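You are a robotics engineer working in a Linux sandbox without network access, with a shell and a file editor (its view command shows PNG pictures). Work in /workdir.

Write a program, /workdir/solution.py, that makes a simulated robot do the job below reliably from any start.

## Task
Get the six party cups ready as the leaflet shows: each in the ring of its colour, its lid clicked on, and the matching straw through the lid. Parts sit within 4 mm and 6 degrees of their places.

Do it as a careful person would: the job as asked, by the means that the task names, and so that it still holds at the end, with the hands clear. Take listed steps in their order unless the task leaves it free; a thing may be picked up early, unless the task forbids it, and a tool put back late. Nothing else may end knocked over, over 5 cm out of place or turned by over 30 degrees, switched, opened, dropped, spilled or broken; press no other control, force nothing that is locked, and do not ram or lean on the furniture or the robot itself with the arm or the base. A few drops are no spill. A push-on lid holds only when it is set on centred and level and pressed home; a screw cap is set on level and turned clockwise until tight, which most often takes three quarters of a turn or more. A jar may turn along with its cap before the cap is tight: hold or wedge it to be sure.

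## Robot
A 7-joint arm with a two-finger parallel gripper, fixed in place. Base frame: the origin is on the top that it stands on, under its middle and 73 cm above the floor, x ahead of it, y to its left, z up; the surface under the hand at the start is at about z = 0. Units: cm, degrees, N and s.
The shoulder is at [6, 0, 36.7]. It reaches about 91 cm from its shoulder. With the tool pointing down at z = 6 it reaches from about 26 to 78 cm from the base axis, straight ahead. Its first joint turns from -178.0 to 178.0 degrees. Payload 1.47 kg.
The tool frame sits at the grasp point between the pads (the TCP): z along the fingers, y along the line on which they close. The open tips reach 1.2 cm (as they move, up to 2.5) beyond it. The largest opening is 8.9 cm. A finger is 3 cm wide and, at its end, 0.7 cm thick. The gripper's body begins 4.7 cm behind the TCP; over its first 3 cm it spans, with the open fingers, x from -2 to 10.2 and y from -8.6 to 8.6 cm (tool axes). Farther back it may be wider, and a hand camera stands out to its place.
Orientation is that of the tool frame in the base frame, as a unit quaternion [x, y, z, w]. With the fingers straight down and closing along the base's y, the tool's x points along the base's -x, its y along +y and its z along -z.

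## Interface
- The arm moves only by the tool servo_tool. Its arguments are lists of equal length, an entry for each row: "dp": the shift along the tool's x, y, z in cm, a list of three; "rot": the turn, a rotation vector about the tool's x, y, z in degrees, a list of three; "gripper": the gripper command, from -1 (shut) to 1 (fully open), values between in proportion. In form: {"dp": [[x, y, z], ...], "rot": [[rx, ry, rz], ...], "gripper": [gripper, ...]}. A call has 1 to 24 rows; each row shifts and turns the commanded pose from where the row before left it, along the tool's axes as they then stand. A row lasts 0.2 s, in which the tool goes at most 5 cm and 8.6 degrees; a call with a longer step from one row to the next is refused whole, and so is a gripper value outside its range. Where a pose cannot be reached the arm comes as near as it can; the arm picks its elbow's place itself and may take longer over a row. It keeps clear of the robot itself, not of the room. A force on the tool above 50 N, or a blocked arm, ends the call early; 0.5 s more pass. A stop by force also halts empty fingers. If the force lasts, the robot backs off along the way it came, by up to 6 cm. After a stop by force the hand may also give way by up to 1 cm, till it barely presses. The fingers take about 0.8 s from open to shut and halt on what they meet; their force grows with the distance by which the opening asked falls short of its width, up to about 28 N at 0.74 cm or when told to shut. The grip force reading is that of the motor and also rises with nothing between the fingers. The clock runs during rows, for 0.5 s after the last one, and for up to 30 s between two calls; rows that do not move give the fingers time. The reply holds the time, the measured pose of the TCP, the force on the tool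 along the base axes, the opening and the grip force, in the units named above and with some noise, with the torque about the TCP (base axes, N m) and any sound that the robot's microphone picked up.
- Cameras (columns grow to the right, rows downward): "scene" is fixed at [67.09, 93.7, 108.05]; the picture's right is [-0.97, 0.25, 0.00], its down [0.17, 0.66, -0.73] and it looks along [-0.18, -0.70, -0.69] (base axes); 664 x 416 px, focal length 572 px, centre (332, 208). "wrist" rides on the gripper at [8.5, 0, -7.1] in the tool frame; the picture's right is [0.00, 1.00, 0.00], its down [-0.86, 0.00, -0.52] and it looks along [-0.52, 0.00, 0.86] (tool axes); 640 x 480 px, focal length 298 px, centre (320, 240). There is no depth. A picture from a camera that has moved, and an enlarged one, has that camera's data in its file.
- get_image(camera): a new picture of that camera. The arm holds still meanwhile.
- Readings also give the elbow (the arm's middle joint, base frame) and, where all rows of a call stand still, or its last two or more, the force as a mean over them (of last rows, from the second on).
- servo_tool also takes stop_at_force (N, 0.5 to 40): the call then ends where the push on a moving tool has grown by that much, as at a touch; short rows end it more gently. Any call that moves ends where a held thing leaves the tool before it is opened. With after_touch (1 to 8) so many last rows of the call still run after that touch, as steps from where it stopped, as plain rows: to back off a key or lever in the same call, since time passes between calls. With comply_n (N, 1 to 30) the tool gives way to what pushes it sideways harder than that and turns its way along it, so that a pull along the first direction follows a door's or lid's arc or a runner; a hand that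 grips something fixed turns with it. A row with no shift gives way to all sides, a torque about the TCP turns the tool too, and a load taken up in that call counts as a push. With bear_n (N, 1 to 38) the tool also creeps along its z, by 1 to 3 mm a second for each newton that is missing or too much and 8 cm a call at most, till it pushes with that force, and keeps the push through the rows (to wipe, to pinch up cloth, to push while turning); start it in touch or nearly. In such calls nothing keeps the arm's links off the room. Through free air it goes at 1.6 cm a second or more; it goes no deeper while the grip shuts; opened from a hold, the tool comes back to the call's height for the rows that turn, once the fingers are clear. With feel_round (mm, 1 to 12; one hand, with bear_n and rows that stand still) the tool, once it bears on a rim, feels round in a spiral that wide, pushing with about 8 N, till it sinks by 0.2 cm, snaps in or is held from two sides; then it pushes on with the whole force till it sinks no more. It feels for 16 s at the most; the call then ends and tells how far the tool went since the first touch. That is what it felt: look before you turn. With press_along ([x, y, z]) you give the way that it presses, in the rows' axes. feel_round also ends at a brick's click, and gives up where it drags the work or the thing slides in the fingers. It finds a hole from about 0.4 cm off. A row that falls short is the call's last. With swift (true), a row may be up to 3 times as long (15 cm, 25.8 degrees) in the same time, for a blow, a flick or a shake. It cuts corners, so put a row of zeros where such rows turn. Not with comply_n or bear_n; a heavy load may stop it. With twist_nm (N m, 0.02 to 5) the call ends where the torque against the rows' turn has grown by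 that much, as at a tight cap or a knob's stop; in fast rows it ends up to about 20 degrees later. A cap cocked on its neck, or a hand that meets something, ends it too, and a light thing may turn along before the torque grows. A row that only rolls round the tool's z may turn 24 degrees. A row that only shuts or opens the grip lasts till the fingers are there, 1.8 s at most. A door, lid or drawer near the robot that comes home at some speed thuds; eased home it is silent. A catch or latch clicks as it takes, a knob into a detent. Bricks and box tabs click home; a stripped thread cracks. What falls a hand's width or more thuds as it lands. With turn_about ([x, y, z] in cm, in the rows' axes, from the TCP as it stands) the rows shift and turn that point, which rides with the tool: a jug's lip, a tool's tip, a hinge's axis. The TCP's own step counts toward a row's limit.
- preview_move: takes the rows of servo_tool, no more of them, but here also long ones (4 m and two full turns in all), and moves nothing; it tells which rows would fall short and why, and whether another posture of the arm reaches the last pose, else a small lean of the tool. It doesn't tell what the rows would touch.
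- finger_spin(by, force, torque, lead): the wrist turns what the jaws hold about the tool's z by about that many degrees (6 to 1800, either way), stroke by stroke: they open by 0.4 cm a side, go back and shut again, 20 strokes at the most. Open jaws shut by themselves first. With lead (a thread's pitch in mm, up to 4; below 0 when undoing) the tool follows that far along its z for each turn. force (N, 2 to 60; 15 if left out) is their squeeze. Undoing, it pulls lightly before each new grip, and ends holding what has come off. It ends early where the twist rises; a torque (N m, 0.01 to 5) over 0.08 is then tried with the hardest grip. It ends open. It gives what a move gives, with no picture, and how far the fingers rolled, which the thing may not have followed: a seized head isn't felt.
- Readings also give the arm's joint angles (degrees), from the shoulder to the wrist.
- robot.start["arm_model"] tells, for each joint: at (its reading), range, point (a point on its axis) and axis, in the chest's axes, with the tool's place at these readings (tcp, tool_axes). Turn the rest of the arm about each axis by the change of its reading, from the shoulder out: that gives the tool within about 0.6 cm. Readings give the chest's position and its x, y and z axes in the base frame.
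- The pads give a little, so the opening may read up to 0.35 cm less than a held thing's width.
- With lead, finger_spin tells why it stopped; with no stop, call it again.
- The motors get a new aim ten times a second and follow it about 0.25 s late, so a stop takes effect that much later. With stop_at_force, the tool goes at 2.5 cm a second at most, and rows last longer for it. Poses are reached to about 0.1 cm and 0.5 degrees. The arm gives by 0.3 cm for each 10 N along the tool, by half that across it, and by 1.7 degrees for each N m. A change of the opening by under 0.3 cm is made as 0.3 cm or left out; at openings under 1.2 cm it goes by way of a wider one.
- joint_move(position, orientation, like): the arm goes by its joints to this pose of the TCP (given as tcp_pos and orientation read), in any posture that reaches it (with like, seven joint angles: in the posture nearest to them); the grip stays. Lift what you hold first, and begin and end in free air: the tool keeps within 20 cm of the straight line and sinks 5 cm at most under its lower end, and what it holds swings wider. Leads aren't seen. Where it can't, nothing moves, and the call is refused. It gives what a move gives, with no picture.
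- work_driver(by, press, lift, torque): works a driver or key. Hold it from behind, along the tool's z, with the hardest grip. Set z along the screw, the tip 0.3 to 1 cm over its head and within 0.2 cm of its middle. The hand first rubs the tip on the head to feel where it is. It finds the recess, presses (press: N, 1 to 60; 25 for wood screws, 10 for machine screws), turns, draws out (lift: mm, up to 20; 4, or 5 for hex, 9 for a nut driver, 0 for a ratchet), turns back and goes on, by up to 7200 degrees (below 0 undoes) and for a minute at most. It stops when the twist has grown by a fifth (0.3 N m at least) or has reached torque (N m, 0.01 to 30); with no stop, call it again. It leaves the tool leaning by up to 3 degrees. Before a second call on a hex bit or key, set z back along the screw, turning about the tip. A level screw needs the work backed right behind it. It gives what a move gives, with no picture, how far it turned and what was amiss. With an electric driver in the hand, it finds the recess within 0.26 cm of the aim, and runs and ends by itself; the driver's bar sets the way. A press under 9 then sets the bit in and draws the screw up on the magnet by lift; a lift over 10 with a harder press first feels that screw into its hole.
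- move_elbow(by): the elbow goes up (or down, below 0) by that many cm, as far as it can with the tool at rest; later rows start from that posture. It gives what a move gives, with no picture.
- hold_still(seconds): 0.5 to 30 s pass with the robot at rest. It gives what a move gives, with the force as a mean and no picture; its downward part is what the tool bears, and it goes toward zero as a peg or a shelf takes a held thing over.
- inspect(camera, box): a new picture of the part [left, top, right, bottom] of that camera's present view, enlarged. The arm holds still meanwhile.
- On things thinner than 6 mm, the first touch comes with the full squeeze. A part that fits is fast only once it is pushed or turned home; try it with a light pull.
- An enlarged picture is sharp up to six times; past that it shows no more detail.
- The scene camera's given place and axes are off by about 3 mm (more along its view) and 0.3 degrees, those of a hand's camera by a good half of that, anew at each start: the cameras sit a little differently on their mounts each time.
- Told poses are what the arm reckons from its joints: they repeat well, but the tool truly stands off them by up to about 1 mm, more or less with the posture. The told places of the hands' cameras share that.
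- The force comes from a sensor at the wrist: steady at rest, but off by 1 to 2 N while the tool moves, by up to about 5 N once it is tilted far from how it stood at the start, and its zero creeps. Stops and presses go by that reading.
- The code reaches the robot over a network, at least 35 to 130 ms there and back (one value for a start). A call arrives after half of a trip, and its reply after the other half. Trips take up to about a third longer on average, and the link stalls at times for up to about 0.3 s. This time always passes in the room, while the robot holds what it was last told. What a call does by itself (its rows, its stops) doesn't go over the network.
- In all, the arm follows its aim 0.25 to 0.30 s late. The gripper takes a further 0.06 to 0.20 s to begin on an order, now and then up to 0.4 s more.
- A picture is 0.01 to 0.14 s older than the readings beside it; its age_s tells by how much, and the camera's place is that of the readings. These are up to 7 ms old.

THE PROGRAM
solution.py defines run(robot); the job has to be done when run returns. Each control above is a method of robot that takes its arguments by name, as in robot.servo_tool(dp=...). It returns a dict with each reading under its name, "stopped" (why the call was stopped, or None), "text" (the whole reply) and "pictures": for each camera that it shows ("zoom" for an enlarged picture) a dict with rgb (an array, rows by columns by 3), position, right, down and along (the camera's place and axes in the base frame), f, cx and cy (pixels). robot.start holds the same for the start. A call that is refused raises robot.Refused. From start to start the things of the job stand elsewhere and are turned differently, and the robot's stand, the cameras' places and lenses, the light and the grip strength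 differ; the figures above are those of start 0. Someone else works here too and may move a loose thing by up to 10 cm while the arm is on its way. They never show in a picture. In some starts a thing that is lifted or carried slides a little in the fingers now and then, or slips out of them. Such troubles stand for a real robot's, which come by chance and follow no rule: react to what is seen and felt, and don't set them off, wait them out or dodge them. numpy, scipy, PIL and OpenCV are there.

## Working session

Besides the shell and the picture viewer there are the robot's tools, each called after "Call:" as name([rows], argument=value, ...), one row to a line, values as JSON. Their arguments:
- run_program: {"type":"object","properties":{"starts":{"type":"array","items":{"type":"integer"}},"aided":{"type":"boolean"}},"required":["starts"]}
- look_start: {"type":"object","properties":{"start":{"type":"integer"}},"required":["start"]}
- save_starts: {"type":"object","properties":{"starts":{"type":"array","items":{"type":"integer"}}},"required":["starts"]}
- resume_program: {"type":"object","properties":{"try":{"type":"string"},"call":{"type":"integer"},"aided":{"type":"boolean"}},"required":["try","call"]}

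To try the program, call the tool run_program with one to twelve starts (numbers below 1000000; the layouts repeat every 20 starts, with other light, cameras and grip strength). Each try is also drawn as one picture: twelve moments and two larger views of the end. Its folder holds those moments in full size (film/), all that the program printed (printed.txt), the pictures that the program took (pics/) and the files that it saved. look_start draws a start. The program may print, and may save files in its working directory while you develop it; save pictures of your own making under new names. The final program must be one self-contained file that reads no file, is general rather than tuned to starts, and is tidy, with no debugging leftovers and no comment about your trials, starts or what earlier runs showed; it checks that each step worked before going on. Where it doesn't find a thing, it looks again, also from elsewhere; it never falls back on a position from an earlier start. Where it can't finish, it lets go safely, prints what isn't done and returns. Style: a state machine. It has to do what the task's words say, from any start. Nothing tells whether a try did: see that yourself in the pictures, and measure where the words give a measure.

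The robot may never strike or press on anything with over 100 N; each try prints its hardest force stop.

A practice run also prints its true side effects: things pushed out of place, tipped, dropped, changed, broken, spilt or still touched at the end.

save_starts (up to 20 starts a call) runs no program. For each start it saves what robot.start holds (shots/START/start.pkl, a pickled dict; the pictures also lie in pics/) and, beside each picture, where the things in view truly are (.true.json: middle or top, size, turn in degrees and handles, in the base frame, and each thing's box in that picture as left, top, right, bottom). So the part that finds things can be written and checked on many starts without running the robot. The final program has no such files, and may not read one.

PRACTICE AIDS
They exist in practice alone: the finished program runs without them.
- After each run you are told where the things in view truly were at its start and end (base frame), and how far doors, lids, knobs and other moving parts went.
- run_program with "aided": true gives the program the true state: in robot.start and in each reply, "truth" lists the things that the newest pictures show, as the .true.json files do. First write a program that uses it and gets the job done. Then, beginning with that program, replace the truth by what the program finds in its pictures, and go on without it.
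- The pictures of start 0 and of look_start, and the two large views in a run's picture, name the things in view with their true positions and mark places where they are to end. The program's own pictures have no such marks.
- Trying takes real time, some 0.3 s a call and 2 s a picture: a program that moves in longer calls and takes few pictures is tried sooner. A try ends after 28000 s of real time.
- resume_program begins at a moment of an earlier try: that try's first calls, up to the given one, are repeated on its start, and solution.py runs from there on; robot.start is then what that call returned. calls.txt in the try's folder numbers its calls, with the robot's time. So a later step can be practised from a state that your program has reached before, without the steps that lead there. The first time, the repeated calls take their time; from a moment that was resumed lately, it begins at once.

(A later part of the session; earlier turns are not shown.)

```bash
cd /workdir; cat src/c_parts.py
```

```text
# ---------------------------------------------------------------- cups, lids and straws

def cone_edges(view, part, low, high, count, colour, contrast, pale=0.0):
    """Edges of a cone between two (height, radius) pairs: the two sides, then per end its outline
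    and the arc that crosses the cone itself."""
    (h0, r0), (h1, r1) = low, high
    slope = (r1 - r0) / (h1 - h0)
    eye = view.eye.p - part.foot
    eye_height = eye @ part.axis
    toward = eye - eye_height * part.axis
    cosine = (r0 + slope * (eye_height - h0)) / max(np.linalg.norm(toward), 1e-6)
    toward = unit(toward)
    sideways = np.cross(part.axis, toward)
    shares = np.linspace(0.06, 0.94, 17)
    edges = []
    for side in (1, -1):
        c = np.clip(cosine, -1, 1)
        radial = c * toward + side * np.sqrt(1 - c * c) * sideways
        points = part.at(h0 + shares * (h1 - h0)) + np.outer(r0 + shares * (r1 - r0), radial)
        every = np.ones((len(points), 1))
        edges.append(Edge(points, every * (part.axis + slope * radial), every * radial,
                          np.full(len(points), abs(cosine) < 0.97), colour, True, contrast, pale))
    for (height, radius), end in ((low, -1), (high, 1)):
        points, along, radial = circle(part.at(height), part.axis, radius, count)
        front = radial @ toward > cosine
        faced = end * (eye_height - height) > 0
        off = radial if faced else np.tile(end * part.axis, (count, 1))
        edges.append(Edge(points, along, off, front != faced, colour, True, contrast, pale))
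        edges.append(Edge(points, along, radial, front & faced, colour, False, contrast, pale))
    return edges


def cup_edges(view, cup):
    """A cup's outline, its mouth, and as much of its floor as shows through the mouth."""
    height = (view.eye.p - cup.foot) @ cup.axis
    from_above = unit(view.eye.p - cup.top) @ cup.axis > 0.1
    edges = cone_edges(view, cup, (0, CUP_FOOT), (CUP_HEIGHT, CUP_RIM), 48, cup.colour, 0.06, 0.7)
    points, along, radial = circle(cup.top, cup.axis, CUP_RIM - CUP_WALL, 48)
    edges[-1] = Edge(points, along, -radial, np.full(48, from_above), cup.colour, False, 0.06)
    edges[-2].shown &= view.scale(cup.top) > 20 or not from_above
    points, along, radial = circle(cup.at(CUP_FLOOR[1]), cup.axis, CUP_FLOOR[0], 36)
    at_mouth = points + (view.eye.p - points) * (CUP_HEIGHT - CUP_FLOOR[1]) / max(height - CUP_FLOOR[1], 1.0)
    shown = from_above & (np.linalg.norm(at_mouth - cup.top, axis=1) < CUP_RIM - CUP_WALL - 0.12)
    return edges + [Edge(points, along, radial, shown, None, False, 0.06)]


def lid_edges(view, lid):
    """The circles of a lid's profile. Each shows where a face that ends there is turned to the camera."""
    normals = unit(np.diff(LID_PROFILE, axis=0)[:, ::-1] * [1, -1])
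    edges = []
    for index, (radius, height) in list(enumerate(LID_PROFILE))[1:]:
        points, along, radial = circle(lid.at(height), lid.axis, radius, 48 if radius > HUB_RADIUS else 20)
        sight = unit(view.eye.p - points)
        facing = np.c_[np.sum(sight * radial, 1), sight @ lid.axis] @ normals[index - 1:index + 1].T
        shown = (facing.min(1) if (radius, height) == (HUB_RADIUS, LID_DISC) else facing.max(1)) > 0.12
        if radius > HUB_RADIUS:
            climb = (np.linspace(LID_DISC + 0.01, LID_HEIGHT, 5)[:, None] - height) / np.maximum(sight @ lid.axis, 0.05)
            passing = np.cross(points + climb[..., None] * sight - lid.foot, lid.axis)
            shown &= np.linalg.norm(passing, axis=2).min(0) > HUB_RADIUS + 0.15
        if HUB_RADIUS > radius > 0.6 and view.scale(lid.top) < 14:
            shown[:] = False
        edges.append(Edge(points, along, radial, shown, None, False, 0.03 if radius > HUB_RADIUS else 0.02))
    return edges


def straw_edges(view, straw, swell):
    """A straw's outline and its dark mouths. It may look wider than it is by swell."""
    edges = cone_edges(view, straw, (0, STRAW_RADIUS + swell), (STRAW_LENGTH, STRAW_RADIUS + swell), 8, straw.colour, 0.06, 0.4)[:2]
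    ends = cone_edges(view, straw, (0, STRAW_RADIUS), (STRAW_LENGTH, STRAW_RADIUS), 64, straw.colour, 0.06, 0.35)
    for centre, out, outline in ((straw.foot, -straw.axis, ends[2]), (straw.top, straw.axis, ends[4])):
        sight = unit(view.eye.p - centre)
        points, along, radial = circle(centre, straw.axis, STRAW_BORE, 64)
        lengthwise = np.abs(radial @ unit(sight - (sight @ out) * out)) > 0.6
        outline.shown &= lengthwise & (sight @ out < 0.3)
        edges += [outline, Edge(points[::2], along[::2], radial[::2], lengthwise[::2] & (sight @ out >= 0.3), None, False, 0.04, rising=True)]
    return edges


def part_edges(view, part, swell=0.0):
    if part.kind == "straw":
        return straw_edges(view, part, swell)
    return cup_edges(view, part) if part.kind == "cup" else lid_edges(view, part)


def part_hull(part):
    low, high, length = {"cup": (CUP_FOOT, CUP_RIM, CUP_HEIGHT), "lid": (LID_RADIUS, LID_RADIUS, LID_DISC),
                         "straw": (STRAW_RADIUS, STRAW_RADIUS, STRAW_LENGTH)}[part.kind]
    return np.vstack([circle(part.foot, part.axis, low, 24)[0], circle(part.at(length), part.axis, high, 24)[0]])


def fit_part(views, guess, spread, tilt, spans, pivot=None, frame=np.eye(3), others=(), floor=None):
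    """Refine a part's pose.

    Its point at the height pivot may shift by about spread along the frame's axes, and its axis may
    swing by about tilt. Other parts may hide it, and so does all that lies under the height floor.
    """
    pivot = guess.length / 2 if pivot is None else pivot
    swings = np.array(across(guess.axis))

    def at(x):
        axis = unit(guess.axis + np.radians(x[3:5]) @ swings)
        return guess.placed(guess.at(pivot) + frame @ x[:3] - pivot * axis, axis)

    def shape(x, view):
        return part_edges(view, at(x), *x[5:])

    def visible(x, view):
        edges = shape(x, view)
        for edge in edges:
            if floor is not None:
                edge.shown = edge.shown & (edge.points[:, 2] > floor)
            if others:
                edge.shown = edge.shown & ~hidden_by(view, edge.points, others)
        return edges

    straw = guess.kind == "straw"
    spreads = np.r_[np.broadcast_to(spread, 3), tilt, tilt, [0.1] * straw]
    x, score = fit_edges(views, shape, 0 * spreads, spreads, spans, visible, enough=0.1 if straw and floor else 0.25)
    part = at(x)
    part.score = score
    return part


def pixels(view, part, spans):
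    """Search spans given in cm, as pixels at a part."""
    return np.maximum(np.array(spans) * view.scale(part.middle), 2)


def straw_shade(view, straw, points):
    """How surely the picture has a straw's colour at points along its line, taken over its width."""
    sideways = unit(np.cross(straw.axis, view.eye.p - straw.middle))
    rgb = sample(view.rgb, view.project(points[:, None] + np.outer(np.linspace(-0.22, 0.22, 11), sideways))).mean(1)
    return shade_of(cv2.cvtColor(cv2.blur(rgb[None], (3, 1)), cv2.COLOR_RGB2HSV)[0], straw.colour, 1.3)


def ends_agree(view, straw):
    """How well a straw's colour runs up to its two ends and no farther, from -1 to 1."""
    total, steps = 0.0, np.arange(0.15, 0.9, 0.05)
    for centre, out in ((straw.foot, -straw.axis), (straw.top, straw.axis)):
        sight = unit(view.eye.p - centre)
        way, rim = unit(out - (out @ sight) * sight), STRAW_RADIUS * (out @ sight)
        inside, beyond = (straw_shade(view, straw, centre + np.outer(each, way)) for each in (-rim - steps, abs(rim) + steps))
        total += (inside.mean() - beyond.mean()) / 2
    return total


def upper_end(view, held):
    """The height along a held straw's axis up to which its colour runs in the picture."""
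    straw, heights = held.carried_by(view.tool), STRAW_LENGTH + np.arange(-1.8, 2.8, 0.05)
    return heights[np.cumsum(straw_shade(view, straw, straw.at(heights)) - 0.4).argmax()]


def swings(part, point, axes, angles):
    return [part.swung(point, angle * axis) for axis in axes for angle in angles]


def slides(part, ways, lengths):
    return [part.placed(part.foot + length * way, part.axis) for way in ways for length in lengths]


def better(best, refit, starts, margin=0.06, merit=lambda part: part.score):
    """A fit, or one from another start if that is clearly better."""
    rival = max(map(refit, starts), key=merit)
    return max(refit(rival), rival, key=merit) if merit(rival) > merit(best) + margin else best


def best_tilt(best, refit, height, angles):
    """Tip a fit about its point at this height for as long as that makes it better."""
    for _ in range(3):
        axes = circle(np.zeros(3), best.axis, 1.0, 7)[0]
        best, before = better(best, refit, swings(best, best.at(height), axes, angles)), best
        if best is before:
            break
    return best


def fit_held(view, guess):
    """How a part sits in the fingers, where it may have swung or slid."""
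    tool, straw = view.tool, guess.kind == "straw"
    pivot = float(np.clip((tool.to_base(1.2 * EZ) - guess.foot) @ guess.axis, 0, guess.length))
    spread, tilt, spans = ((0.15, 0.1, 0.3), 3, (0.35, 0.2, 0, 0)) if straw else ((0.4, 0.15, 0.4), 4, (0.6, 0.35, 0.2, 0, 0))

    def refit(part):
        return fit_part([view], part, spread, tilt, pixels(view, part, spans), pivot, tool.R)

    def merit(part):
        return part.score + 0.6 * ends_agree(view, part)

    best, closing = refit(guess), tool.R[:, 1]
    if straw:
        best = better(best, refit, swings(guess, guess.top, [closing], np.arange(-30, 31, 2.5)), 0.15, merit)
        sight, lengths = unit(view.eye.p - best.foot), np.arange(-1.2, 3.7, 0.4)
        feet = best.foot + np.outer(lengths, sight) / max(sight @ best.axis, 0.5)
        return better(best, refit, [best.placed(foot, top - foot) for foot, top in zip(feet, best.at(STRAW_LENGTH + lengths))], 0.15, merit)
    best = better(best, refit, swings(guess, guess.at(pivot), [closing], (-30, -20, -10, 10, 20, 30)))
    best = better(best, refit, slides(best, (best.axis, unit(np.cross(best.axis, closing))), (-1.6, -0.8, 0.8, 1.6)))
    return best_tilt(best, refit, pivot, (7, 14))


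def peaks(response, least, spacing, most):
    """Indices of the highest separate peaks of a map."""
    size = 2 * int(spacing) + 1
    top = (response >= cv2.dilate(response, np.ones((size, size), np.uint8))) & (response > least)
    return sorted(zip(*np.nonzero(top)), key=lambda index: -response[index])[:most]


def distinct(parts, spacing):
    """The best of each group of fits that lie at one place."""
    kept = []
    for part in sorted(parts, key=lambda part: -part.score):
        if all(np.linalg.norm(part.middle - other.middle) > spacing for other in kept):
            kept.append(part)
    return kept


def colour_fill(view, part):
    """The share of a part's visible outline that has its colour."""
    inside = view.outline([part_hull(part)]) * view.free
    for colour in COLOURS:
        if colour != part.colour:
            inside = inside * (1 - view.shade(colour))
    return float((inside * view.shade(part.colour)).sum() / max(inside.sum(), 1))


def blobs(view, colour, thickness, ignore=None):
    """The middle and the area of each patch of a colour that is thicker than this, in pixels."""
    mask = np.uint8(view.shade(colour) * view.free > 0.5)
    if ignore is not None:
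        mask &= 1 - ignore
    mask = cv2.morphologyEx(mask, cv2.MORPH_CLOSE, disc_kernel(0.15 * view.f / view.eye.p[2]))
    mask = cv2.morphologyEx(mask, cv2.MORPH_OPEN, disc_kernel(thickness / 2))
    moments = [cv2.moments(cv2.convexHull(c)) for c in cv2.findContours(mask, cv2.RETR_EXTERNAL, cv2.CHAIN_APPROX_SIMPLE)[0]]
    return [(np.array([m["m10"], m["m01"]]) / m["m00"] + 0.5, m["m00"]) for m in moments if m["m00"] > 60]


def detect_cups(view, colour, ignore=None):
    """Cups of a colour that stand on the table."""
    cups = []
    for centroid, area in blobs(view, colour, 0.7 * view.f / view.eye.p[2], ignore):
        middle = view.on_level(centroid, 5.6)
        if reach(middle) < 105 and 12 < area / view.scale(middle) ** 2 < 90:
            guess = Part("cup", colour, np.r_[middle[:2], 0.5], EZ)
            cup = fit_part([view], guess, (1.5, 1.5, 0.15), 8, pixels(view, guess, (1.3, 0.8, 0.4, 0.2, 0)))
            cup.score *= float(ramp(colour_fill(view, cup), 0.4, 0.75))
            cups.append(cup)
    return cups


def lid_response(view, grid, step):
    """How much the picture looks like a white disc with a dark hole at each point of a level grid."""
    white = np.log(cv2.GaussianBlur(view.rgb.min(2), (0, 0), 0.8) + 0.02)
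    uv = view.project(grid)
    free = sample(view.free, uv)
    level = sample(white, uv) * free

    def mean(inner, outer):
        kernel = annulus(inner, outer, step)
        return convolve(level, kernel) / np.maximum(convolve(free, kernel), 0.05)

    disc = mean(2.0, 2.9)
    hole = sample(white, view.project(grid + (LID_HEIGHT - LID_DISC - 0.15) * EZ))
    hole = cv2.erode(hole, np.ones((3, 3), np.uint8))
    grey = convolve(sample(view.shade("grey"), uv), annulus(0, 2.8, step))
    return (np.clip(disc - mean(3.3, 4.0), 0, 0.6) * np.clip(disc - hole + 0.1, 0, 0.6) * ramp(grey, 0.5, 0.8)
            * (convolve(free, annulus(0, 3.4, step)) > 0.75)).astype(np.float32)


def detect_lids(view, centre, half, foot=MAT_TOP, others=(), most=9):
    """Lids that lie right side up at about this height, in a square round a point."""
    step = 0.3
    grid = level_grid(centre, half + 4, step, foot + LID_DISC)
    lids = []
    for index in peaks(lid_response(view, grid, step), 0.03, 2 / step, most):
        guess = Part("lid", None, np.r_[grid[index][:2], foot], EZ)
        if unit(view.eye.p - guess.foot)[2] > 0.6:
            lids.append(fit_part([view], guess, (0.6, 0.6, 0.1), 4, pixels(view, guess, (0.45, 0.3, 0, 0)), others=others))
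    return lids


def straw_response(views, colour, grid, foot=MAT_TOP, floor=RACK_TOP):
    """How much the pictures look as if a straw of this colour stood at each point of a level grid."""
    top = foot + STRAW_LENGTH
    probes = [(z, 1.0) for z in np.linspace(floor + 0.4, top - 0.2, 10)] + [(top + 1.6, -0.7), (floor - 1.8, -0.7)]
    hits, seen = 0, 0
    for view in views:
        thin = cv2.dilate(view.streaks(colour, 1.6 * view.f / max(view.eye.p[2] - top, 10)), disc_kernel(1))
        for z, weight in probes:
            uv = view.project(grid + z * EZ)
            free = sample(view.free, uv)
            hits = hits + weight * free * sample(thin, uv)
            seen = seen + max(weight, 0) * free
    return cv2.GaussianBlur((hits / (seen + 3)).astype(np.float32), (0, 0), 0.7)


def search_rack(views, centre, half, step=0.35):
    """The row of six straws: the rack's pose, with its yaw leading away from the robot, and the straws."""
    grid = level_grid(centre, half, step, 0.0)
    responses = np.array([straw_response(views, colour, grid) for colour in COLOURS])
    places = (np.arange(6) - 2.5) * RACK_PITCH
    anyone = cv2.dilate(responses.max(0), disc_kernel(1))
    rack = Fixture(np.asarray(centre[:2], float), 0.0)
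    for yaw in range(0, 180, 2):
        total = sum(shifted(anyone, place * heading(yaw + 90) / step) for place in places) / 6
        peak = np.unravel_index(total.argmax(), total.shape)
        if total[peak] > rack.score:
            rack = Fixture(grid[peak][:2], yaw if heading(yaw) @ (grid[peak] - SHOULDER) > 0 else yaw - 180, total[peak])
    masks = [np.linalg.norm(grid - rack.at(0, place, 0), axis=2) < 1.2 for place in places]
    merits = np.array([[(response * mask).max() for mask in masks] for response in responses])
    straws = []
    for row, column in zip(*linear_sum_assignment(-merits)):
        peak = np.unravel_index((responses[row] * masks[column] + 1e-3 * masks[column]).argmax(), anyone.shape)
        straws.append(Part("straw", COLOURS[row], grid[peak] + MAT_TOP * EZ, EZ, float(merits[row, column])))
    return rack, straws


# ---------------------------------------------------------------- parts that lie anyhow

def on_table(point):
    return reach(point) < 100 and -1.0 < point[2] < 20


def fit_anyhow(views, guesses, others):
    """The best of some guesses at a part, fitted to those pictures that show it."""
    fits = []
    for guess in guesses:
        showing = [view for view in views if view.sees(part_hull(guess)).mean() > 0.5]
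        if len(showing) > 1:
            near = [other for other in others if apart(other.middle, guess.middle) < 16]
            rough = fit_part(showing, guess, 1.0, 12, pixels(showing[0], guess, (1.2, 0.8, 0.5, 0.3)), others=near)
            fits.append(fit_part(showing, rough, 0.5, 6, pixels(showing[0], guess, (0.4, 0.25, 0, 0)), others=near))
            if guess.colour:
                fits[-1].score *= float(ramp(np.median([colour_fill(view, fits[-1]) for view in showing]), 0.3, 0.65))
    return [max(fits, key=lambda part: part.score)] if fits else []


def find_cups(views, colour, others):
    """Cups of a colour in any pose, from where the lines of sight to its patches cross."""
    sights = [(view, unit(view.ray(centroid))) for view in views
              for centroid, _ in blobs(view, colour, 1.6 * view.f / view.eye.p[2])]
    crossings = []
    for (one, a), (other, b) in combinations(sights, 2):
        if one is not other and angle_between(a, b) > 8:
            s, t = np.linalg.lstsq(np.c_[a, -b], other.eye.p - one.eye.p, rcond=None)[0]
            ends = np.array([one.eye.p + s * a, other.eye.p + t * b])
            miss = np.linalg.norm(ends[0] - ends[1])
            if miss < 2.5 and on_table(ends.mean(0)):
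                crossings.append(Part("cup", colour, ends.mean(0) - CUP_HEIGHT / 2 * EZ, EZ, -miss))
    axes = np.array([EZ, -EZ] + [np.cos(rise) * heading(yaw) + np.sin(rise) * EZ
                                 for rise in (-0.5, 0.08, 0.6, 1.1) for yaw in range(0, 360, 15)])
    cups = []
    for crossing in distinct(crossings, 1.5)[:8]:
        guesses = [crossing.placed(crossing.middle - CUP_HEIGHT / 2 * axis, axis) for axis in axes]
        hulls = crossing.middle + 0.9 * (np.array([part_hull(guess) for guess in guesses]) - crossing.middle)
        cover = sum(sample(view.shade(colour), view.project(hulls)).mean(1) for view in views)
        best = [guesses[index] for index in np.argsort(-cover)[:2]]
        cups += fit_anyhow(views, best + [best[0].flipped(), crossing], others)
    return cups


def find_straws(views, colour, others):
    """Straws of a colour in any pose, from where the planes of sight to its streaks cross."""
    streaks = {view: view.streaks(colour, 2.2 * view.f / view.eye.p[2]) * view.free for view in views}
    planes = []
    for view, streak in streaks.items():
        count, labels, stats, _ = cv2.connectedComponentsWithStats(np.uint8(streak > 0.4))
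        for label in 1 + np.argsort(-stats[1:, cv2.CC_STAT_AREA])[:5]:
            line = cv2.fitLine(np.float32(np.argwhere(labels == label)[:, ::-1] + 0.5), cv2.DIST_WELSCH, 3, 0.01, 0.01).ravel()
            planes.append((view, unit(np.cross(view.ray(line[2:]), view.ray(line[2:] + 20 * line[:2])))))
    ticks, window = np.arange(-60, 60, 0.25), np.ones(int(4 * STRAW_LENGTH))
    guesses = []
    for (one, a), (other, b) in combinations(planes, 2):
        axis = np.cross(a, b)
        if one is not other and np.linalg.norm(axis) > 0.15:
            axis = unit(axis) * np.sign(axis[2])
            point = np.linalg.solve([a, b, axis], [a @ one.eye.p, b @ other.eye.p, axis @ one.on_level(one.centre, 0)])
            cover = sum(sample(streak, view.project(point + np.outer(ticks, axis))) for view, streak in streaks.items())
            sums = np.convolve(cover, window, "valid")
            guesses.append(Part("straw", colour, point + ticks[sums.argmax()] * axis, axis, sums.max()))
    guesses = distinct([guess for guess in guesses if on_table(guess.foot) and on_table(guess.middle)], 1.0)[:3]
    return [straw for guess in guesses for straw in fit_anyhow(views, [guess], others)]


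def find_lids(views, centre, half, others):
    """Lids on the table, on the carrier or on its cups, either side up."""
    guesses = []
    for foot in (MAT_TOP, 3.0, CARRIER_TOP, 8.2, RIM_LEVEL, RIM_LEVEL + 2):
        grid = level_grid(centre, half, 0.4, foot + LID_DISC)
        responses = np.sort([lid_response(view, grid, 0.4) for view in views], 0)
        response = cv2.dilate(responses[-1], disc_kernel(1)) * cv2.dilate(responses[-2], disc_kernel(1))
        response = cv2.GaussianBlur(np.sqrt(response), (0, 0), 1)
        guesses += [Part("lid", None, grid[index] - LID_DISC * EZ, EZ, response[index]) for index in peaks(response, 0.01, 5, 12)]
    known = [other for other in others if other.kind == "lid"]
    guesses = [guess for guess in guesses if all(np.linalg.norm(guess.foot - lid.foot) > 2.8 for lid in known)]
    return [lid for guess in distinct(guesses, 2.0)[:8] for lid in fit_anyhow(views, [guess, guess.flipped()], others)
            if all(np.linalg.norm(lid.foot - other.foot) > 1.5 for other in known)]


# ---------------------------------------------------------------- the leaflet

def leaflet_edge(leaflet, count):
    """The border of the leaflet, a white sheet whose foot is at its centre and that leans toward its yaw."""
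    slope = np.radians(LEAFLET_SLOPE)
    way, up = heading(leaflet.yaw + 90), np.cos(slope) * heading(leaflet.yaw) + np.sin(slope) * EZ
    middle = leaflet.at(0, 0, MAT_TOP) + LEAFLET_HEIGHT / 2 * up
    shares = np.linspace(-0.46, 0.46, count)[:, None]
    sides = [(middle + side * depth / 2 * off + shares * length * along, along + 0 * shares, side * off + 0 * shares)
             for along, length, off, depth in ((way, LEAFLET_WIDTH, up, LEAFLET_HEIGHT), (up, LEAFLET_HEIGHT, way, LEAFLET_WIDTH))
             for side in (1, -1)]
    return Edge(*(np.vstack(column) for column in zip(*sides)), np.ones(4 * count, bool), "grey", False, 0.04)


def search_leaflet(views, rack):
    """The leaflet stands at the back of the table, about in line with the rack."""
    behind, aside = np.meshgrid(np.arange(-4, 24, 0.8), np.arange(-60, 60, 0.8))
    grid = rack.at(behind[..., None], aside[..., None], 0)
    whites = [np.log(cv2.GaussianBlur(view.rgb.min(2), (0, 0), 1.0) + 0.02) for view in views]
    best = Fixture(rack.centre, rack.yaw)
    for yaw in rack.yaw + np.arange(-12, 13, 2):
        border = leaflet_edge(Fixture(np.zeros(2), yaw), 7)
        total, seen = 0, 0
        for view, white in zip(views, whites):
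            inner, outer = (view.project(grid[:, :, None] + border.points + side * border.off) for side in (-0.6, 0.6))
            free = sample(view.free, inner) * sample(view.free, outer)
            step = np.clip(sample(white, inner) - sample(white, outer), -0.3, 0.3) * sample(view.shade("grey"), inner)
            total, seen = total + (free * step).sum(2), seen + free.sum(2)
        response = total / (seen + 30)
        peak = np.unravel_index(response.argmax(), response.shape)
        if response[peak] > best.score:
            best = Fixture(grid[peak][:2], yaw, response[peak])
    x, score = fit_edges(views, lambda x, view: [leaflet_edge(Fixture(x[:2], x[2]), 24)],
                         np.r_[best.centre, best.yaw], (1, 1, 3), (8, 5, 3), pixel=1.0)
    return Fixture(x[:2], x[2], score)
```

```bash
cd /workdir; cat src/z_debug.py; cat dev/hook_drop.py; cat dev/mk.sh; cat dev/tr.sh; cat dev/mc3.py; cat dev/ed.py; ls dev runs
```

```text
# ================================================================ development only
import pickle as _pk, time as _time, copy as _copy, traceback as _tb
np.set_printoptions(precision=2, suppress=True, linewidth=200)
_LOG = open("trace.txt", "w"); _LOOKS = []; _G = {}
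def _say(*a):
    print(*a, file=_LOG); _LOG.flush()
class _Spy:
    def __init__(s, robot): s._r = robot; s.start = robot.start; 'arm_model' in s.start and _pk.dump(s.start, open('start.pkl', 'wb')); s.Refused = robot.Refused; s.n = 0; s.truth = robot.start.get("truth", []); s.clock = 0
    def __getattr__(s, k):
        def call(**kw):
            s.n += 1
            try: r = getattr(s._r, k)(**kw)
            except s._r.Refused as e:
                _say("   #%d %s REFUSED %s" % (s.n, k, e)); raise
            s.truth = r.get("truth", s.truth) if k == "get_image" else s.truth; s.clock = r.get("clock", s.clock)
            if k == "preview_move":
                if "would fall short" in r: _say("   #%d preview %s" % (s.n, r["text"]))
            elif k != "get_image":
                extra = [l for l in r["text"].split("\n") if l.split(":")[0] not in ("clock", "tcp_pos", "orientation", "wrist_force", "torque", "finger_gap", "gripper_force", "joint angles", "elbow", "chest position", "chest axes", "mean force") and not l.startswith(("joints allow", "out of reach, appr") if k == "move_elbow" else "joints allow")]
                _say("   #%d %s n%d t%.0f p%s F%s g%.2f/%.1f q%s %s" % (s.n, k[:5], len(kw.get("dp", [])), r["clock"], np.array(r["tcp_pos"]), np.array(r.get("mean force", r["wrist_force"])).round(1), r["finger_gap"], r["gripper_force"], np.int32(np.round(r["joint angles"])), " | ".join(extra)[:200]))
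            return r
        return call
def _true(part):
    name = {"cup": "party cup", "lid": "cup lid", "straw": "party straw"}[part.kind]
    ts = [t for t in _G["spy"].truth if t["name"] == name]
    if not ts: return ""
    t = min(ts, key=lambda t: np.linalg.norm(part.middle - t["centre"]))
    return "err %s true tilt %s" % (part.middle - t["centre"], t["tilt"])
def _show(part): return "%s %s tilt %.1f s%.2f" % (part.name, part.foot, part.tilt, part.score)
_shoot = Hand.shoot
def _shoot2(self):
    out = _shoot(self); job = _G["job"]
    _LOOKS.append(_copy.deepcopy(dict(n=_G["spy"].n, state=_G["state"], step=job.step, tool=(out[1].p, out[1].R), gap=out[2], gains=self.camera.gains, mount=self.camera.mount, truth=_G["spy"].truth,
        held=job.held and vars(job.held), loose=[vars(p) for p in job.scene.loose], placed={k: vars(p) for k, p in job.scene.placed.items()},
        fixtures=[f and vars(f) for f in (job.scene.carrier, job.scene.rack, job.scene.leaflet)])))
    _say("   #%d picture" % _G["spy"].n)
    return out
Hand.shoot = _shoot2
def _wrap_method(name, after):
    old = getattr(Job, name)
    def new(self, *a, **k):
        out = old(self, *a, **k); _say("  ", name, after(self, out, *a)); return out
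    setattr(Job, name, new)
_wrap_method("locate", lambda j, out, view, part, *a: _show(part) + " " + _true(part) + " %s" % out)
_wrap_method("check_hold", lambda j, out, view, *a: _show(j.held) + " axis %s " % (j.held.axis * 57.3) + _true(j.held.carried_by(view.tool)) + " %s" % out)
_wrap_method("check_carrier", lambda j, out, *a: "%s %.1f s%.2f %s" % (j.scene.carrier.centre, j.scene.carrier.yaw, j.scene.carrier.score, out))
_wrap_method("check_placed", lambda j, out, view, k, c, *a: _show(j.scene.placed[k, c]) + " " + _true(j.scene.placed[k, c]) + " %s" % out)
def _state(name):
    old = getattr(Job, name)
    def new(self, *a, **k):
        _G["state"] = name; _say("==", name, self.step, *a, "cpu %.0f" % _time.process_time())
        try: out = old(self, *a, **k)
        except Trouble as e:
            _say("!! trouble", e); raise
        _pk.dump(_LOOKS, open("looks.pkl", "wb")) if name == "recover" else None
        if name == "search": _p = self.scene.loose[-1]; _say("   found", _show(_p), _p.axis, _true(_p))
        if name == "put_down": _say("   put at", _show(self.goal), self.goal.axis)
        if name == "calibrate": _say("  ", self.scene.carrier, self.scene.rack, self.scene.leaflet, *["\n   " + _show(p) for p in self.scene.loose])
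        if name == "approach" and self.grasp: _say("   grasp %s lean %.0f at %.1f grounded %s errand %s cost %.2f" % (self.part.name, lean_of(self.grasp.hold), -self.grasp.hold.foot @ self.grasp.hold.axis, self.grasp.grounded, self.errand, self.grasp.cost))
        return out
    setattr(Job, name, new)
for _n in ("wake", "survey", "calibrate", "choose", "approach", "take", "carry", "line_up", "set_cup", "fit_lid", "press_lid", "aim_straw", "thread_straw", "release", "finish", "recover", "search", "inspect", "give_up", "put_down", "turn_over"):
    if hasattr(Job, _n): _state(_n)
_OPT = {"troubles": 8}
class _Stop(BaseException): pass
_print = print
def print(*a, **k):
    if str(a[0]).startswith("Trouble"):
        _G["t"] = _G.get("t", 0) + 1
        if _G["t"] >= _OPT["troubles"]: raise _Stop()
    else: _print(*a, **k)
_upper_end = upper_end
def upper_end(view, held):
    out = _upper_end(view, held); _say("   upper end %.2f" % out, _true(held.carried_by(view.tool)))
    return out
def _hooks(job): pass
def run(robot):
    _G["spy"] = spy = _Spy(robot)
    if "resume" in _OPT:
        l, st = _OPT["resume"]; r = robot.hold_still(seconds=0.5); spy.n = l["n"] + 1
        job = Job(type("S", (), {"start": st})); job.robot = job.hand.robot = spy; job.hand.note(r); job.hand.asked = l["gap"]
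        job.hand.camera.gains, job.hand.camera.mount = l["gains"], l["mount"]; sc = job.scene
        sc.carrier, sc.rack, sc.leaflet = [Fixture(**f) for f in l["fixtures"]]
        sc.loose = [Part(**p) for p in l["loose"]]; sc.placed = {k: Part(**p) for k, p in l["placed"].items()}
        sc.homes = [Part(**p) for p in l["homes"]]; job.overview = [1]; job.wake = job.choose
    else: job = Job(spy)
    _G["job"] = job; _hooks(job)
    if "steps" in _OPT: job.steps = [s for s in job.steps if s not in job.scene.placed][:_OPT["steps"]]
    try: job.run()
    except _Stop: _print("stopped by the trouble limit")
    except Exception: _say(_tb.format_exc()); _print(_tb.format_exc()[-600:])
    finally: _pk.dump(_LOOKS, open("looks.pkl", "wb"))
def _hooks(job):
    rng = np.random.default_rng(int(abs(job.hand.behind_eye.p[0] * 1e3 + job.hand.pose.p[0] * 1e3)) + _OPT.get("seed", 0)); old = Hand.servo; done = set()
    def servo(self, path, still=1, **options):
        chance = {"take": 0.3, "carry": 0.55, "line_up": 0.5}.get(_G.get("state"), 0)
        if job.held and not options and not job.errand and len(path.p) > 3 and job.held.kind in _OPT["drop"] and job.step not in done and rng.random() < chance:
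            done.add(job.step); k = int(rng.integers(1, len(path.p) - 1)); rows = self.rows(path[:k + 3], 1)
            rows["gripper"][k:] = [2 * (self.width + 1.2) / FULL_GAP - 1] * (len(rows["gripper"]) - k)
            self.note(self.robot.servo_tool(**rows)); _say("   DROP", job.step, _G["state"], "from", job.held.carried_by(path[k]).foot)
            self.robot.hold_still(seconds=1.5); old(self, self.pose[None], 0); self.stopped, self.dropped = "injected", True
            return
        return old(self, path, still, **options)
    Hand.servo = servo
#!/bin/bash
# mk.sh "dict(...)" hookfile : dev build with options and a hook
/workdir/build.sh >/dev/null; echo "_OPT.update($1)" >> /workdir/solution.py; [ -n "$2" ] && cat /workdir/dev/$2 >> /workdir/solution.py; python3 -m py_compile /workdir/solution.py && echo built
#!/bin/bash
# tr.sh RUN from to [width] [q]: compact trace
f=$(ls -d /workdir/runs/$1*)/trace.txt
q='s/ q\[[^]]*\]//'; [ -n "$5" ] && q=''
awk -v a=$2 -v b=$3 '{ if ($1 ~ /^#[0-9]+$/) n=substr($1,2)+0; if (n>=a && n<=b) print }' $f | sed "$q; s/ cpu.*//; s/servo //; s/ t[0-9]* p/ p/; s/  */ /g; s/the force on the tool changed by as much as was asked.*/force/; s/true tilt/tt/" | grep -v "picture$" | cut -c1-${4:-150}
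from lay import *
import sys
from multiprocessing import Pool
def case(kind,seed,flip=False):
    rng=np.random.default_rng(seed); k=[x for x in range(20) if x not in(10,16)][seed%18]; pl=planner_of(k); sc=pl.scene; c=COLOURS[rng.integers(6)]
    advance(sc,(kind,c)); goal=sc.goal(kind,c); p=pick(sc,goal); home=p.foot.copy(); sc.loose.remove(p)
    sol=[s for s in sc.solids() if s is not TABLE]
    def clear(q):
        b=part_balls(q); return min((s.distance(b[:,:3])-b[:,3]).min() for s in sol)
    for _ in range(1000):
        mid=home+max(rng.uniform(-0.5,1),0)*(goal.foot-home)+rng.normal(0,5,3); yaw=rng.uniform(0,360)
        ax={'cup':unit(heading(yaw)+0.075*EZ),'lid':-EZ if flip else EZ,'straw':heading(yaw)}[kind]; mid[2]={'cup':2.58,'lid':1.12,'straw':0.4}[kind]+0.6*(rng.random()<0.6)
        q=p.placed(mid-p.length/2*ax,ax)
        if clear(q)>0: break
    if rng.random()<(0.6 if kind!='lid' else 0.2):
        for _ in range(50):
            n=q.placed(q.foot+0.2*heading(yaw+90),ax)
            if clear(n)<0: break
            q=n
    sc.loose.append(q)
    return pl,q,goal,k
def nearest(pl,q):
    b=part_balls(q); sc=pl.scene; sol=[s for s in sc.solids(without=[q]) if s is not TABLE]; d=[(s.distance(b[:,:3])-b[:,3]).min() for s in sol]; i=int(np.argmin(d))
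    return '%s@%.1f r%.0f'%((['stand']*5+['leaflet','wall','wall','carrier','rack']+['part']*99)[i],d[i],reach(q.middle))
def one(a):
    pl,q,goal,k=case(*a); sc=pl.scene; t=time.process_time(); log=''; part=q
    for _ in range(8):
        g=pl.grasp(part,goal) if part.name==goal.name else None
        if g: return log+'D',g.cost,a[1],time.process_time()-t,lean_of(g.hold)
        g=pl.grasp(part)
        if not g:
            b=pl.blocker(part)
            if not b: return log+'none',nearest(pl,part),a[1],time.process_time()-t,0
            log+='B'; part=b; continue
        sc.loose.remove(part)
        try: place,yaw=pl.resting_place(Part(part.kind,part.colour,g.hold.foot,g.hold.axis),sc.goal(part.kind,part.colour or 'red'))
        except Trouble: return log+'norest',lean_of(g.hold),a[1],time.process_time()-t,0
        log+='R%.0f'%place.tilt
        if part.kind=='lid': place=place.placed(np.r_[place.foot[:2],0.6],EZ) if place.tilt<90 else place
        sc.loose.append(place)
        if part is q: q=place
        part=q
    return log+'loop',0,a[1],time.process_time()-t,0
if __name__=='__main__':
    kind,n=sys.argv[1],int(sys.argv[2])
    with Pool(2) as P: out=P.map(one,[(kind,s,len(sys.argv)>3) for s in range(n)],1)
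    print(kind,Counter(o[0] for o in out),'cpu',np.percentile([o[3] for o in out],[50,100]))
    print(' direct cost',np.percentile([o[1] for o in out if o[0]=='D']or[0],[25,50,75,90,100]),'after',np.percentile([o[1] for o in out if o[0][-1]=='D' and o[0]!='D']or[0],[25,50,75,100]),'leans',sorted(int(o[4]) for o in out if o[0][-1]=='D')[::4])
    print(' ',[(o[2],o[0],o[1]) for o in out if o[0][-1]!='D'])
def sub(p, old, new, cnt=1):
    s=open(p).read(); assert old in s, (p, old); open(p,'w').write(s.replace(old,new,cnt))
def between(p, a, b, new):
    s=open(p).read(); i=s.index(a); j=s.index(b,i) if b else len(s); open(p,'w').write(s[:i]+new+s[j:])
A,B,C,D,E,F,G,Z=['/workdir/src/'+n for n in ('a_head.py','b_view.py','c_parts.py','d_plan.py','e_scene.py','f_hand.py','g_job.py','z_debug.py')]
dev:
base_x.py
cal.pkl
collect.py
common.py
drops.py
e1.py
ed.py
hook_drop.py
kin.py
lay.pkl
lay.py
load.py
mc.py
mc2.py
mc3.py
mk.sh
mklay.py
mont.py
offs.pkl
replay.py
resume.py
sum.py
t1.py
t10.py
t11.py
t12.py
t13.py
t14.py
t15.py
t16.py
t17.py
t18.py
t19.py
t2.py
t20.py
t21.py
t22.py
t23.py
t24.py
t25.py
t26.py
t27.py
t28.py
t29.py
t3.py
t30.py
t31.py
t32.py
t33.py
t34.py
t4.py
t5.py
t6.py
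t7.py
t8.py
t8b.py
t8c.py
t8d.py
t9.py
tr.sh
world.pkl

runs:
002_start0
003_start0
004_start0
005_start14
005_start4
006_start113
006_start137
006_start158
006_start179
006_start20
006_start42
006_start65
006_start88
007_start0
008_start0
009_start0
009_start14
009_start4
010_start0
011_start0
011_start14
011_start4
012_start14
013_start14
013_start2
013_start7
014_start7
015_start7
016_start7
017_start0
017_start21
017_start43
018_start7
019_start7
020_start2
020_start7
021_start7
022_start7
023_start7
024_start200
024_start201
024_start202
024_start203
024_start204
024_start205
024_start206
024_start208
024_start209
024_start210
025_start207
025_start211
025_start212
025_start213
025_start214
025_start215
025_start216
025_start217
025_start218
025_start219
026_start200
026_start209
026_start213
```

```bash
cd /workdir; dev/tr.sh 026_start200 2283 2420 170 | head -130
```

```text
 #2284 n18 p[ 34.48 -11.67 31.34] F[-0.7 -0.5 0.2] g2.55/0.1 
 #2286 n18 p[ 31.92 -17.16 9.73] F[-0.8 -0.8 0.4] g2.55/0.1 
 locate yellow straw [ 23.58 -13.1 0.49] tilt 90.6 s0.93 err [ 0.05 -0.07 0. ] tt 90 True
 grasp yellow straw lean -75 at 7.0 grounded True errand True cost 6.03
== take ('straw', 'yellow')
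 #2288 n4 p[ 31.27 -16.33 6.88] F[-0.6 -0.6 0.4] g2.55/0.1 
 #2289 n10 p[ 30.56 -15.28 3.35] F[-0.6 -0.8 0.5] g2.55/0.1 
 locate yellow straw [ 23.58 -13.01 0.48] tilt 90.6 s0.90 err [0.05 0.02 0.01] tt 90 True
 #2291 n2 p[ 30.43 -15.19 3.35] F[-0.6 -1. 0.2] g2.55/0.0 
 #2292 n2 p[ 30.47 -15.1 3.35] F[-0.7 -0.8 0.2] g2.55/0.1 
 #2293 n13 p[ 30.5 -14.98 3.19] F[-0.8 -0.5 0.8] g2.55/0.1 stopped in row 6: force
 #2294 n4 p[ 30.51 -14.99 3.19] F[-0.8 -0.5 0.6] g2.55/0.1 
 #2295 n1 p[ 30.52 -14.98 3.29] F[-0.7 -0.6 0.4] g1.36/0.0 
 #2296 n1 p[ 30.52 -14.99 3.29] F[-0.7 -0.7 0.3] g0.73/0.1 
 #2297 n1 p[ 30.52 -14.98 3.28] F[-0.7 -0.7 0.3] g1.40/0.0 
 #2298 n1 p[ 30.52 -14.98 3.28] F[-0.7 -0.7 0.3] g0.80/0.0 
 #2299 n1 p[ 30.52 -14.98 3.27] F[-0.7 -0.7 0.3] g1.40/0.0 
 #2300 n1 p[ 30.52 -14.98 3.27] F[-0.6 -0.7 0.3] g0.84/0.1 
 #2301 n1 p[ 30.52 -14.98 3.27] F[-0.6 -0.7 0.3] g1.36/0.2 
 #2302 n1 p[ 30.52 -14.98 3.26] F[-0.6 -0.7 0.3] g0.73/0.1 
 #2303 n1 p[ 30.52 -14.98 3.26] F[-0.6 -0.7 0.3] g1.40/0.1 
 #2304 n1 p[ 30.52 -14.98 3.25] F[-0.6 -0.7 0.3] g0.80/0.1 
 #2305 n1 p[ 30.52 -14.98 3.25] F[-0.6 -0.7 0.3] g1.40/0.1 
 #2306 n1 p[ 30.52 -14.98 3.25] F[-0.6 -0.7 0.3] g0.63/0.0 
 #2307 n1 p[ 30.52 -14.98 3.24] F[-0.6 -0.7 0.3] g1.44/0.0 
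 #2308 n1 p[ 30.52 -14.98 3.24] F[-0.6 -0.7 0.3] g0.66/0.1 
 #2309 n1 p[ 30.48 -14.99 3.22] F[-0.6 -0.7 0.3] g1.36/0.0 
 #2310 n1 p[ 30.48 -14.98 3.22] F[-0.6 -0.7 0.3] g0.73/0.0 
 #2311 n1 p[ 30.48 -14.98 3.22] F[-0.6 -0.7 0.3] g1.44/0.2 
 #2312 n1 p[ 30.48 -14.98 3.21] F[-0.7 -0.7 0.3] g0.66/0.1 
 #2313 n1 p[ 30.48 -14.98 3.21] F[-0.7 -0.7 0.3] g1.36/0.1 
 #2314 n1 p[ 30.48 -14.98 3.21] F[-0.6 -0.7 0.3] g0.77/0.1 
 #2315 n1 p[ 30.48 -14.98 3.2 ] F[-0.6 -0.7 0.3] g1.36/0.0 
 #2316 n1 p[ 30.48 -14.98 3.2 ] F[-0.6 -0.7 0.3] g0.73/0.0 
 #2317 n1 p[ 30.48 -14.98 3.19] F[-0.6 -0.7 0.3] g1.44/0.1 
 #2318 n1 p[ 30.49 -15.1 3.21] F[-0.6 -0.6 0.4] g0.63/0.1 
 #2319 n1 p[ 30.51 -14.97 3.18] F[-0.7 -0.7 0.3] g1.36/0.1 
 #2320 n1 p[ 30.49 -15.08 3.21] F[-0.6 -0.8 0.2] g0.73/0.1 
 #2321 n1 p[ 30.49 -15.07 3.23] F[-0.7 -0.7 0.2] g1.40/0.1 
 #2322 n1 p[ 30.49 -15.07 3.23] F[-0.6 -0.7 0.2] g0.63/0.1 
 #2323 n1 p[ 30.49 -15.07 3.23] F[-0.6 -0.7 0.3] g1.36/0.1 
 #2324 n1 p[ 30.49 -15.07 3.22] F[-0.6 -0.7 0.3] g0.66/0.1 
 #2325 n1 p[ 30.49 -15.07 3.22] F[-0.6 -0.7 0.3] g1.40/0.1 
 #2326 n1 p[ 30.49 -15.07 3.21] F[-0.6 -0.7 0.3] g0.80/0.0 
 #2327 n1 p[ 30.49 -15.06 3.21] F[-0.7 -0.8 0.3] g1.40/0.0 
 #2328 n1 p[ 30.49 -15.06 3.21] F[-0.6 -0.8 0.3] g0.80/0.1 
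 #2329 n1 p[ 30.49 -15.05 3.23] F[-0.6 -0.8 0.3] g1.40/0.1 
 #2330 n1 p[ 30.49 -15.06 3.23] F[-0.6 -0.8 0.3] g0.80/0.0 
 #2331 n1 p[ 30.49 -15.05 3.22] F[-0.6 -0.8 0.3] g1.40/0.0 
 #2332 n1 p[ 30.5 -15.05 3.22] F[-0.6 -0.8 0.3] g0.80/0.0 
 #2333 n1 p[ 30.5 -15.05 3.22] F[-0.7 -0.8 0.3] g1.40/0.1 
 #2334 n1 p[ 30.5 -15.05 3.21] F[-0.6 -0.8 0.3] g0.80/0.0 
 #2335 n1 p[ 30.5 -15.05 3.21] F[-0.6 -0.9 0.3] g2.59/0.1 
!! trouble the fingers missed the yellow straw
== recover ('straw', 'yellow')
 #2336 n5 p[ 31.96 -17.19 9.75] F[-0.6 -0.9 0.2] g2.59/0.2 
== choose ('straw', 'yellow')
== approach ('straw', 'yellow')
 #2338 n2 p[ 32.06 -17.09 9.61] F[-0.6 -0.9 0.5] g2.59/0.1 
 locate yellow straw [ 23.58 -12.94 0.49] tilt 90.7 s0.95 err [ 0.05 0.08 -0. ] tt 90 True
 grasp yellow straw lean -75 at 7.0 grounded True errand True cost 6.03
== take ('straw', 'yellow')
 #2340 n4 p[ 31.27 -16.27 6.93] F[-0.8 -0.8 0.3] g2.59/0.0 
 #2341 n10 p[ 30.51 -15.03 3.35] F[-0.5 -0.9 0.4] g2.59/0.0 
 locate yellow straw [ 23.58 -13.01 0.47] tilt 90.5 s0.93 err [0.05 0.01 0. ] tt 90 True
 #2343 n2 p[ 30.51 -15.12 3.34] F[-0.6 -0.8 0.2] g2.59/0.0 
 #2344 n13 p[ 30.47 -15.1 3.22] F[-0.5 -0.9 0.4] g2.59/0.0 stopped in row 5: force
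 #2345 n4 p[ 30.47 -15.11 3.3 ] F[-0.5 -0.7 0.2] g2.59/0.0 
 #2346 n1 p[ 30.47 -15.11 3.29] F[-0.5 -0.8 0.2] g1.40/0.1 
 #2347 n1 p[ 30.47 -15.11 3.29] F[-0.4 -0.7 0.3] g0.77/0.0 
 #2348 n1 p[ 30.48 -15.11 3.28] F[-0.4 -0.7 0.3] g1.36/0.1 
 #2349 n1 p[ 30.48 -15.11 3.28] F[-0.4 -0.7 0.3] g0.77/0.2 
 #2350 n1 p[ 30.48 -15.11 3.28] F[-0.4 -0.7 0.3] g1.36/0.1 
 #2351 n1 p[ 30.48 -15.11 3.27] F[-0.4 -0.7 0.3] g0.73/0.0 
 #2352 n1 p[ 30.48 -15.11 3.27] F[-0.4 -0.7 0.3] g1.44/0.0 
 #2353 n1 p[ 30.48 -15.11 3.27] F[-0.4 -0.7 0.3] g0.66/0.1 
 #2354 n1 p[ 30.48 -15.11 3.26] F[-0.4 -0.7 0.3] g1.36/0.1 
 #2355 n1 p[ 30.48 -15.12 3.26] F[-0.4 -0.7 0.3] g0.77/0.1 
 #2356 n1 p[ 30.48 -15.12 3.25] F[-0.4 -0.7 0.3] g1.36/0.0 
 #2357 n1 p[ 30.48 -15.12 3.25] F[-0.4 -0.7 0.3] g0.73/0.1 
 #2358 n1 p[ 30.48 -15.12 3.25] F[-0.4 -0.7 0.2] g1.44/0.0 
 #2359 n1 p[ 30.49 -15.11 3.23] F[-0.5 -0.7 0.3] g0.66/0.0 
 #2360 n1 p[ 30.49 -15.11 3.23] F[-0.4 -0.7 0.3] g1.36/0.1 
 #2361 n1 p[ 30.49 -15.11 3.22] F[-0.4 -0.7 0.3] g0.77/0.0 
 #2362 n1 p[ 30.49 -15.11 3.22] F[-0.4 -0.7 0.2] g1.36/0.0 
 #2363 n1 p[ 30.47 -15.09 3.32] F[-0.4 -0.7 0.3] g0.77/0.1 
 #2364 n1 p[ 30.47 -15.09 3.31] F[-0.4 -0.8 0.4] g1.33/0.1 
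 #2365 n1 p[ 30.47 -15.09 3.31] F[-0.4 -0.8 0.4] g0.66/0.0 
 #2366 n1 p[ 30.47 -15.09 3.3 ] F[-0.4 -0.8 0.4] g1.40/0.0 
 #2367 n1 p[ 30.47 -15.09 3.3 ] F[-0.4 -0.8 0.4] g0.80/0.1 
 #2368 n1 p[ 30.47 -15.09 3.3 ] F[-0.4 -0.8 0.4] g1.40/0.0 
 #2369 n1 p[ 30.47 -15.09 3.29] F[-0.4 -0.7 0.4] g0.77/0.0 
 #2370 n1 p[ 30.47 -15.09 3.29] F[-0.4 -0.7 0.4] g1.36/0.1 
 #2371 n1 p[ 30.47 -15.09 3.28] F[-0.4 -0.7 0.4] g0.77/0.1 
 #2372 n1 p[ 30.47 -15.09 3.28] F[-0.4 -0.7 0.4] g1.36/0.0 
 #2373 n1 p[ 30.47 -15.09 3.28] F[-0.3 -0.7 0.4] g0.73/0.0 
 #2374 n1 p[ 30.47 -15.09 3.27] F[-0.3 -0.7 0.4] g1.40/0.0 
 #2375 n1 p[ 30.48 -15.09 3.27] F[-0.4 -0.7 0.4] g0.63/0.2 
 #2376 n1 p[ 30.47 -15.1 3.27] F[-0.4 -0.7 0.4] g1.44/0.1 
 #2377 n1 p[ 30.48 -15.13 3.27] F[-0.4 -0.7 0.4] g0.66/0.1 
 #2378 n1 p[ 30.48 -15.13 3.27] F[-0.4 -0.7 0.4] g1.36/0.0 
 #2379 n1 p[ 30.48 -15.13 3.26] F[-0.4 -0.7 0.4] g0.77/0.1 
 #2380 n1 p[ 30.48 -15.13 3.26] F[-0.4 -0.7 0.4] g1.36/0.1 
 #2381 n1 p[ 30.48 -15.13 3.26] F[-0.4 -0.7 0.4] g0.73/0.0 
 #2382 n1 p[ 30.48 -15.13 3.25] F[-0.4 -0.7 0.4] g1.40/0.1 
 #2383 n1 p[ 30.48 -15.13 3.25] F[-0.4 -0.8 0.4] g0.63/0.0 
 #2384 n1 p[ 30.48 -15.13 3.24] F[-0.4 -0.8 0.4] g1.44/0.1 
 #2385 n1 p[ 30.48 -15.13 3.24] F[-0.4 -0.8 0.4] g0.66/0.0 
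 #2386 n1 p[ 30.48 -15.13 3.24] F[-0.4 -0.8 0.4] g2.59/0.1 
!! trouble the fingers missed the yellow straw
== recover ('straw', 'yellow')
 #2387 n5 p[ 31.95 -17.02 9.75] F[-0.4 -0.8 0.2] g2.59/0.1 
== choose ('straw', 'yellow')
== approach ('straw', 'yellow')
 #2389 n4 p[ 32.03 -17.11 9.65] F[-0.7 -0.7 0.3] g2.59/0.1 
 locate yellow straw [ 23.59 -12.98 0.48] tilt 90.6 s0.94 err [0.06 0.04 0. ] tt 90 True
 grasp yellow straw lean -75 at 7.0 grounded True errand True cost 6.17
== take ('straw', 'yellow')
 #2391 n4 p[ 31.26 -16.33 6.88] F[-0.4 -0.8 0.2] g2.59/0.1 
 #2392 n2 p[ 31.39 -16.21 6.86] F[-0.5 -0.9 0.3] g2.59/0.0 
 #2393 n10 p[ 30.44 -15.08 3.4 ] F[-0.6 -0.7 0.4] g2.59/0.1 
 locate yellow straw [ 23.57 -13. 0.46] tilt 90.4 s0.92 err [0.05 0.02 0. ] tt 90 True
 #2395 n2 p[ 30.55 -15.11 3.31] F[-0.5 -0.6 0.3] g2.59/0.0 
 #2396 n13 p[ 30.44 -15.11 3.2 ] F[-0.5 -0.8 0.4] g2.59/0.1 stopped in row 4: force
 #2397 n4 p[ 30.44 -15.1 3.2 ] F[-0.5 -0.8 0.4] g2.59/0.0 
 #2398 n1 p[ 30.45 -15.09 3.29] F[-0.6 -0.7 0.2] g1.40/0.1 
 #2399 n1 p[ 30.45 -15.09 3.28] F[-0.5 -0.6 0.1] g0.77/0.0 
 #2400 n1 p[ 30.45 -15.1 3.28] F[-0.6 -0.6 0.2] g1.36/0.1 
 #2401 n1 p[ 30.45 -15.1 3.28] F[-0.6 -0.6 0.2] g0.77/0.1 
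 #2402 n1 p[ 30.45 -15.1 3.27] F[-0.5 -0.6 0.1] g1.36/0.1 
```

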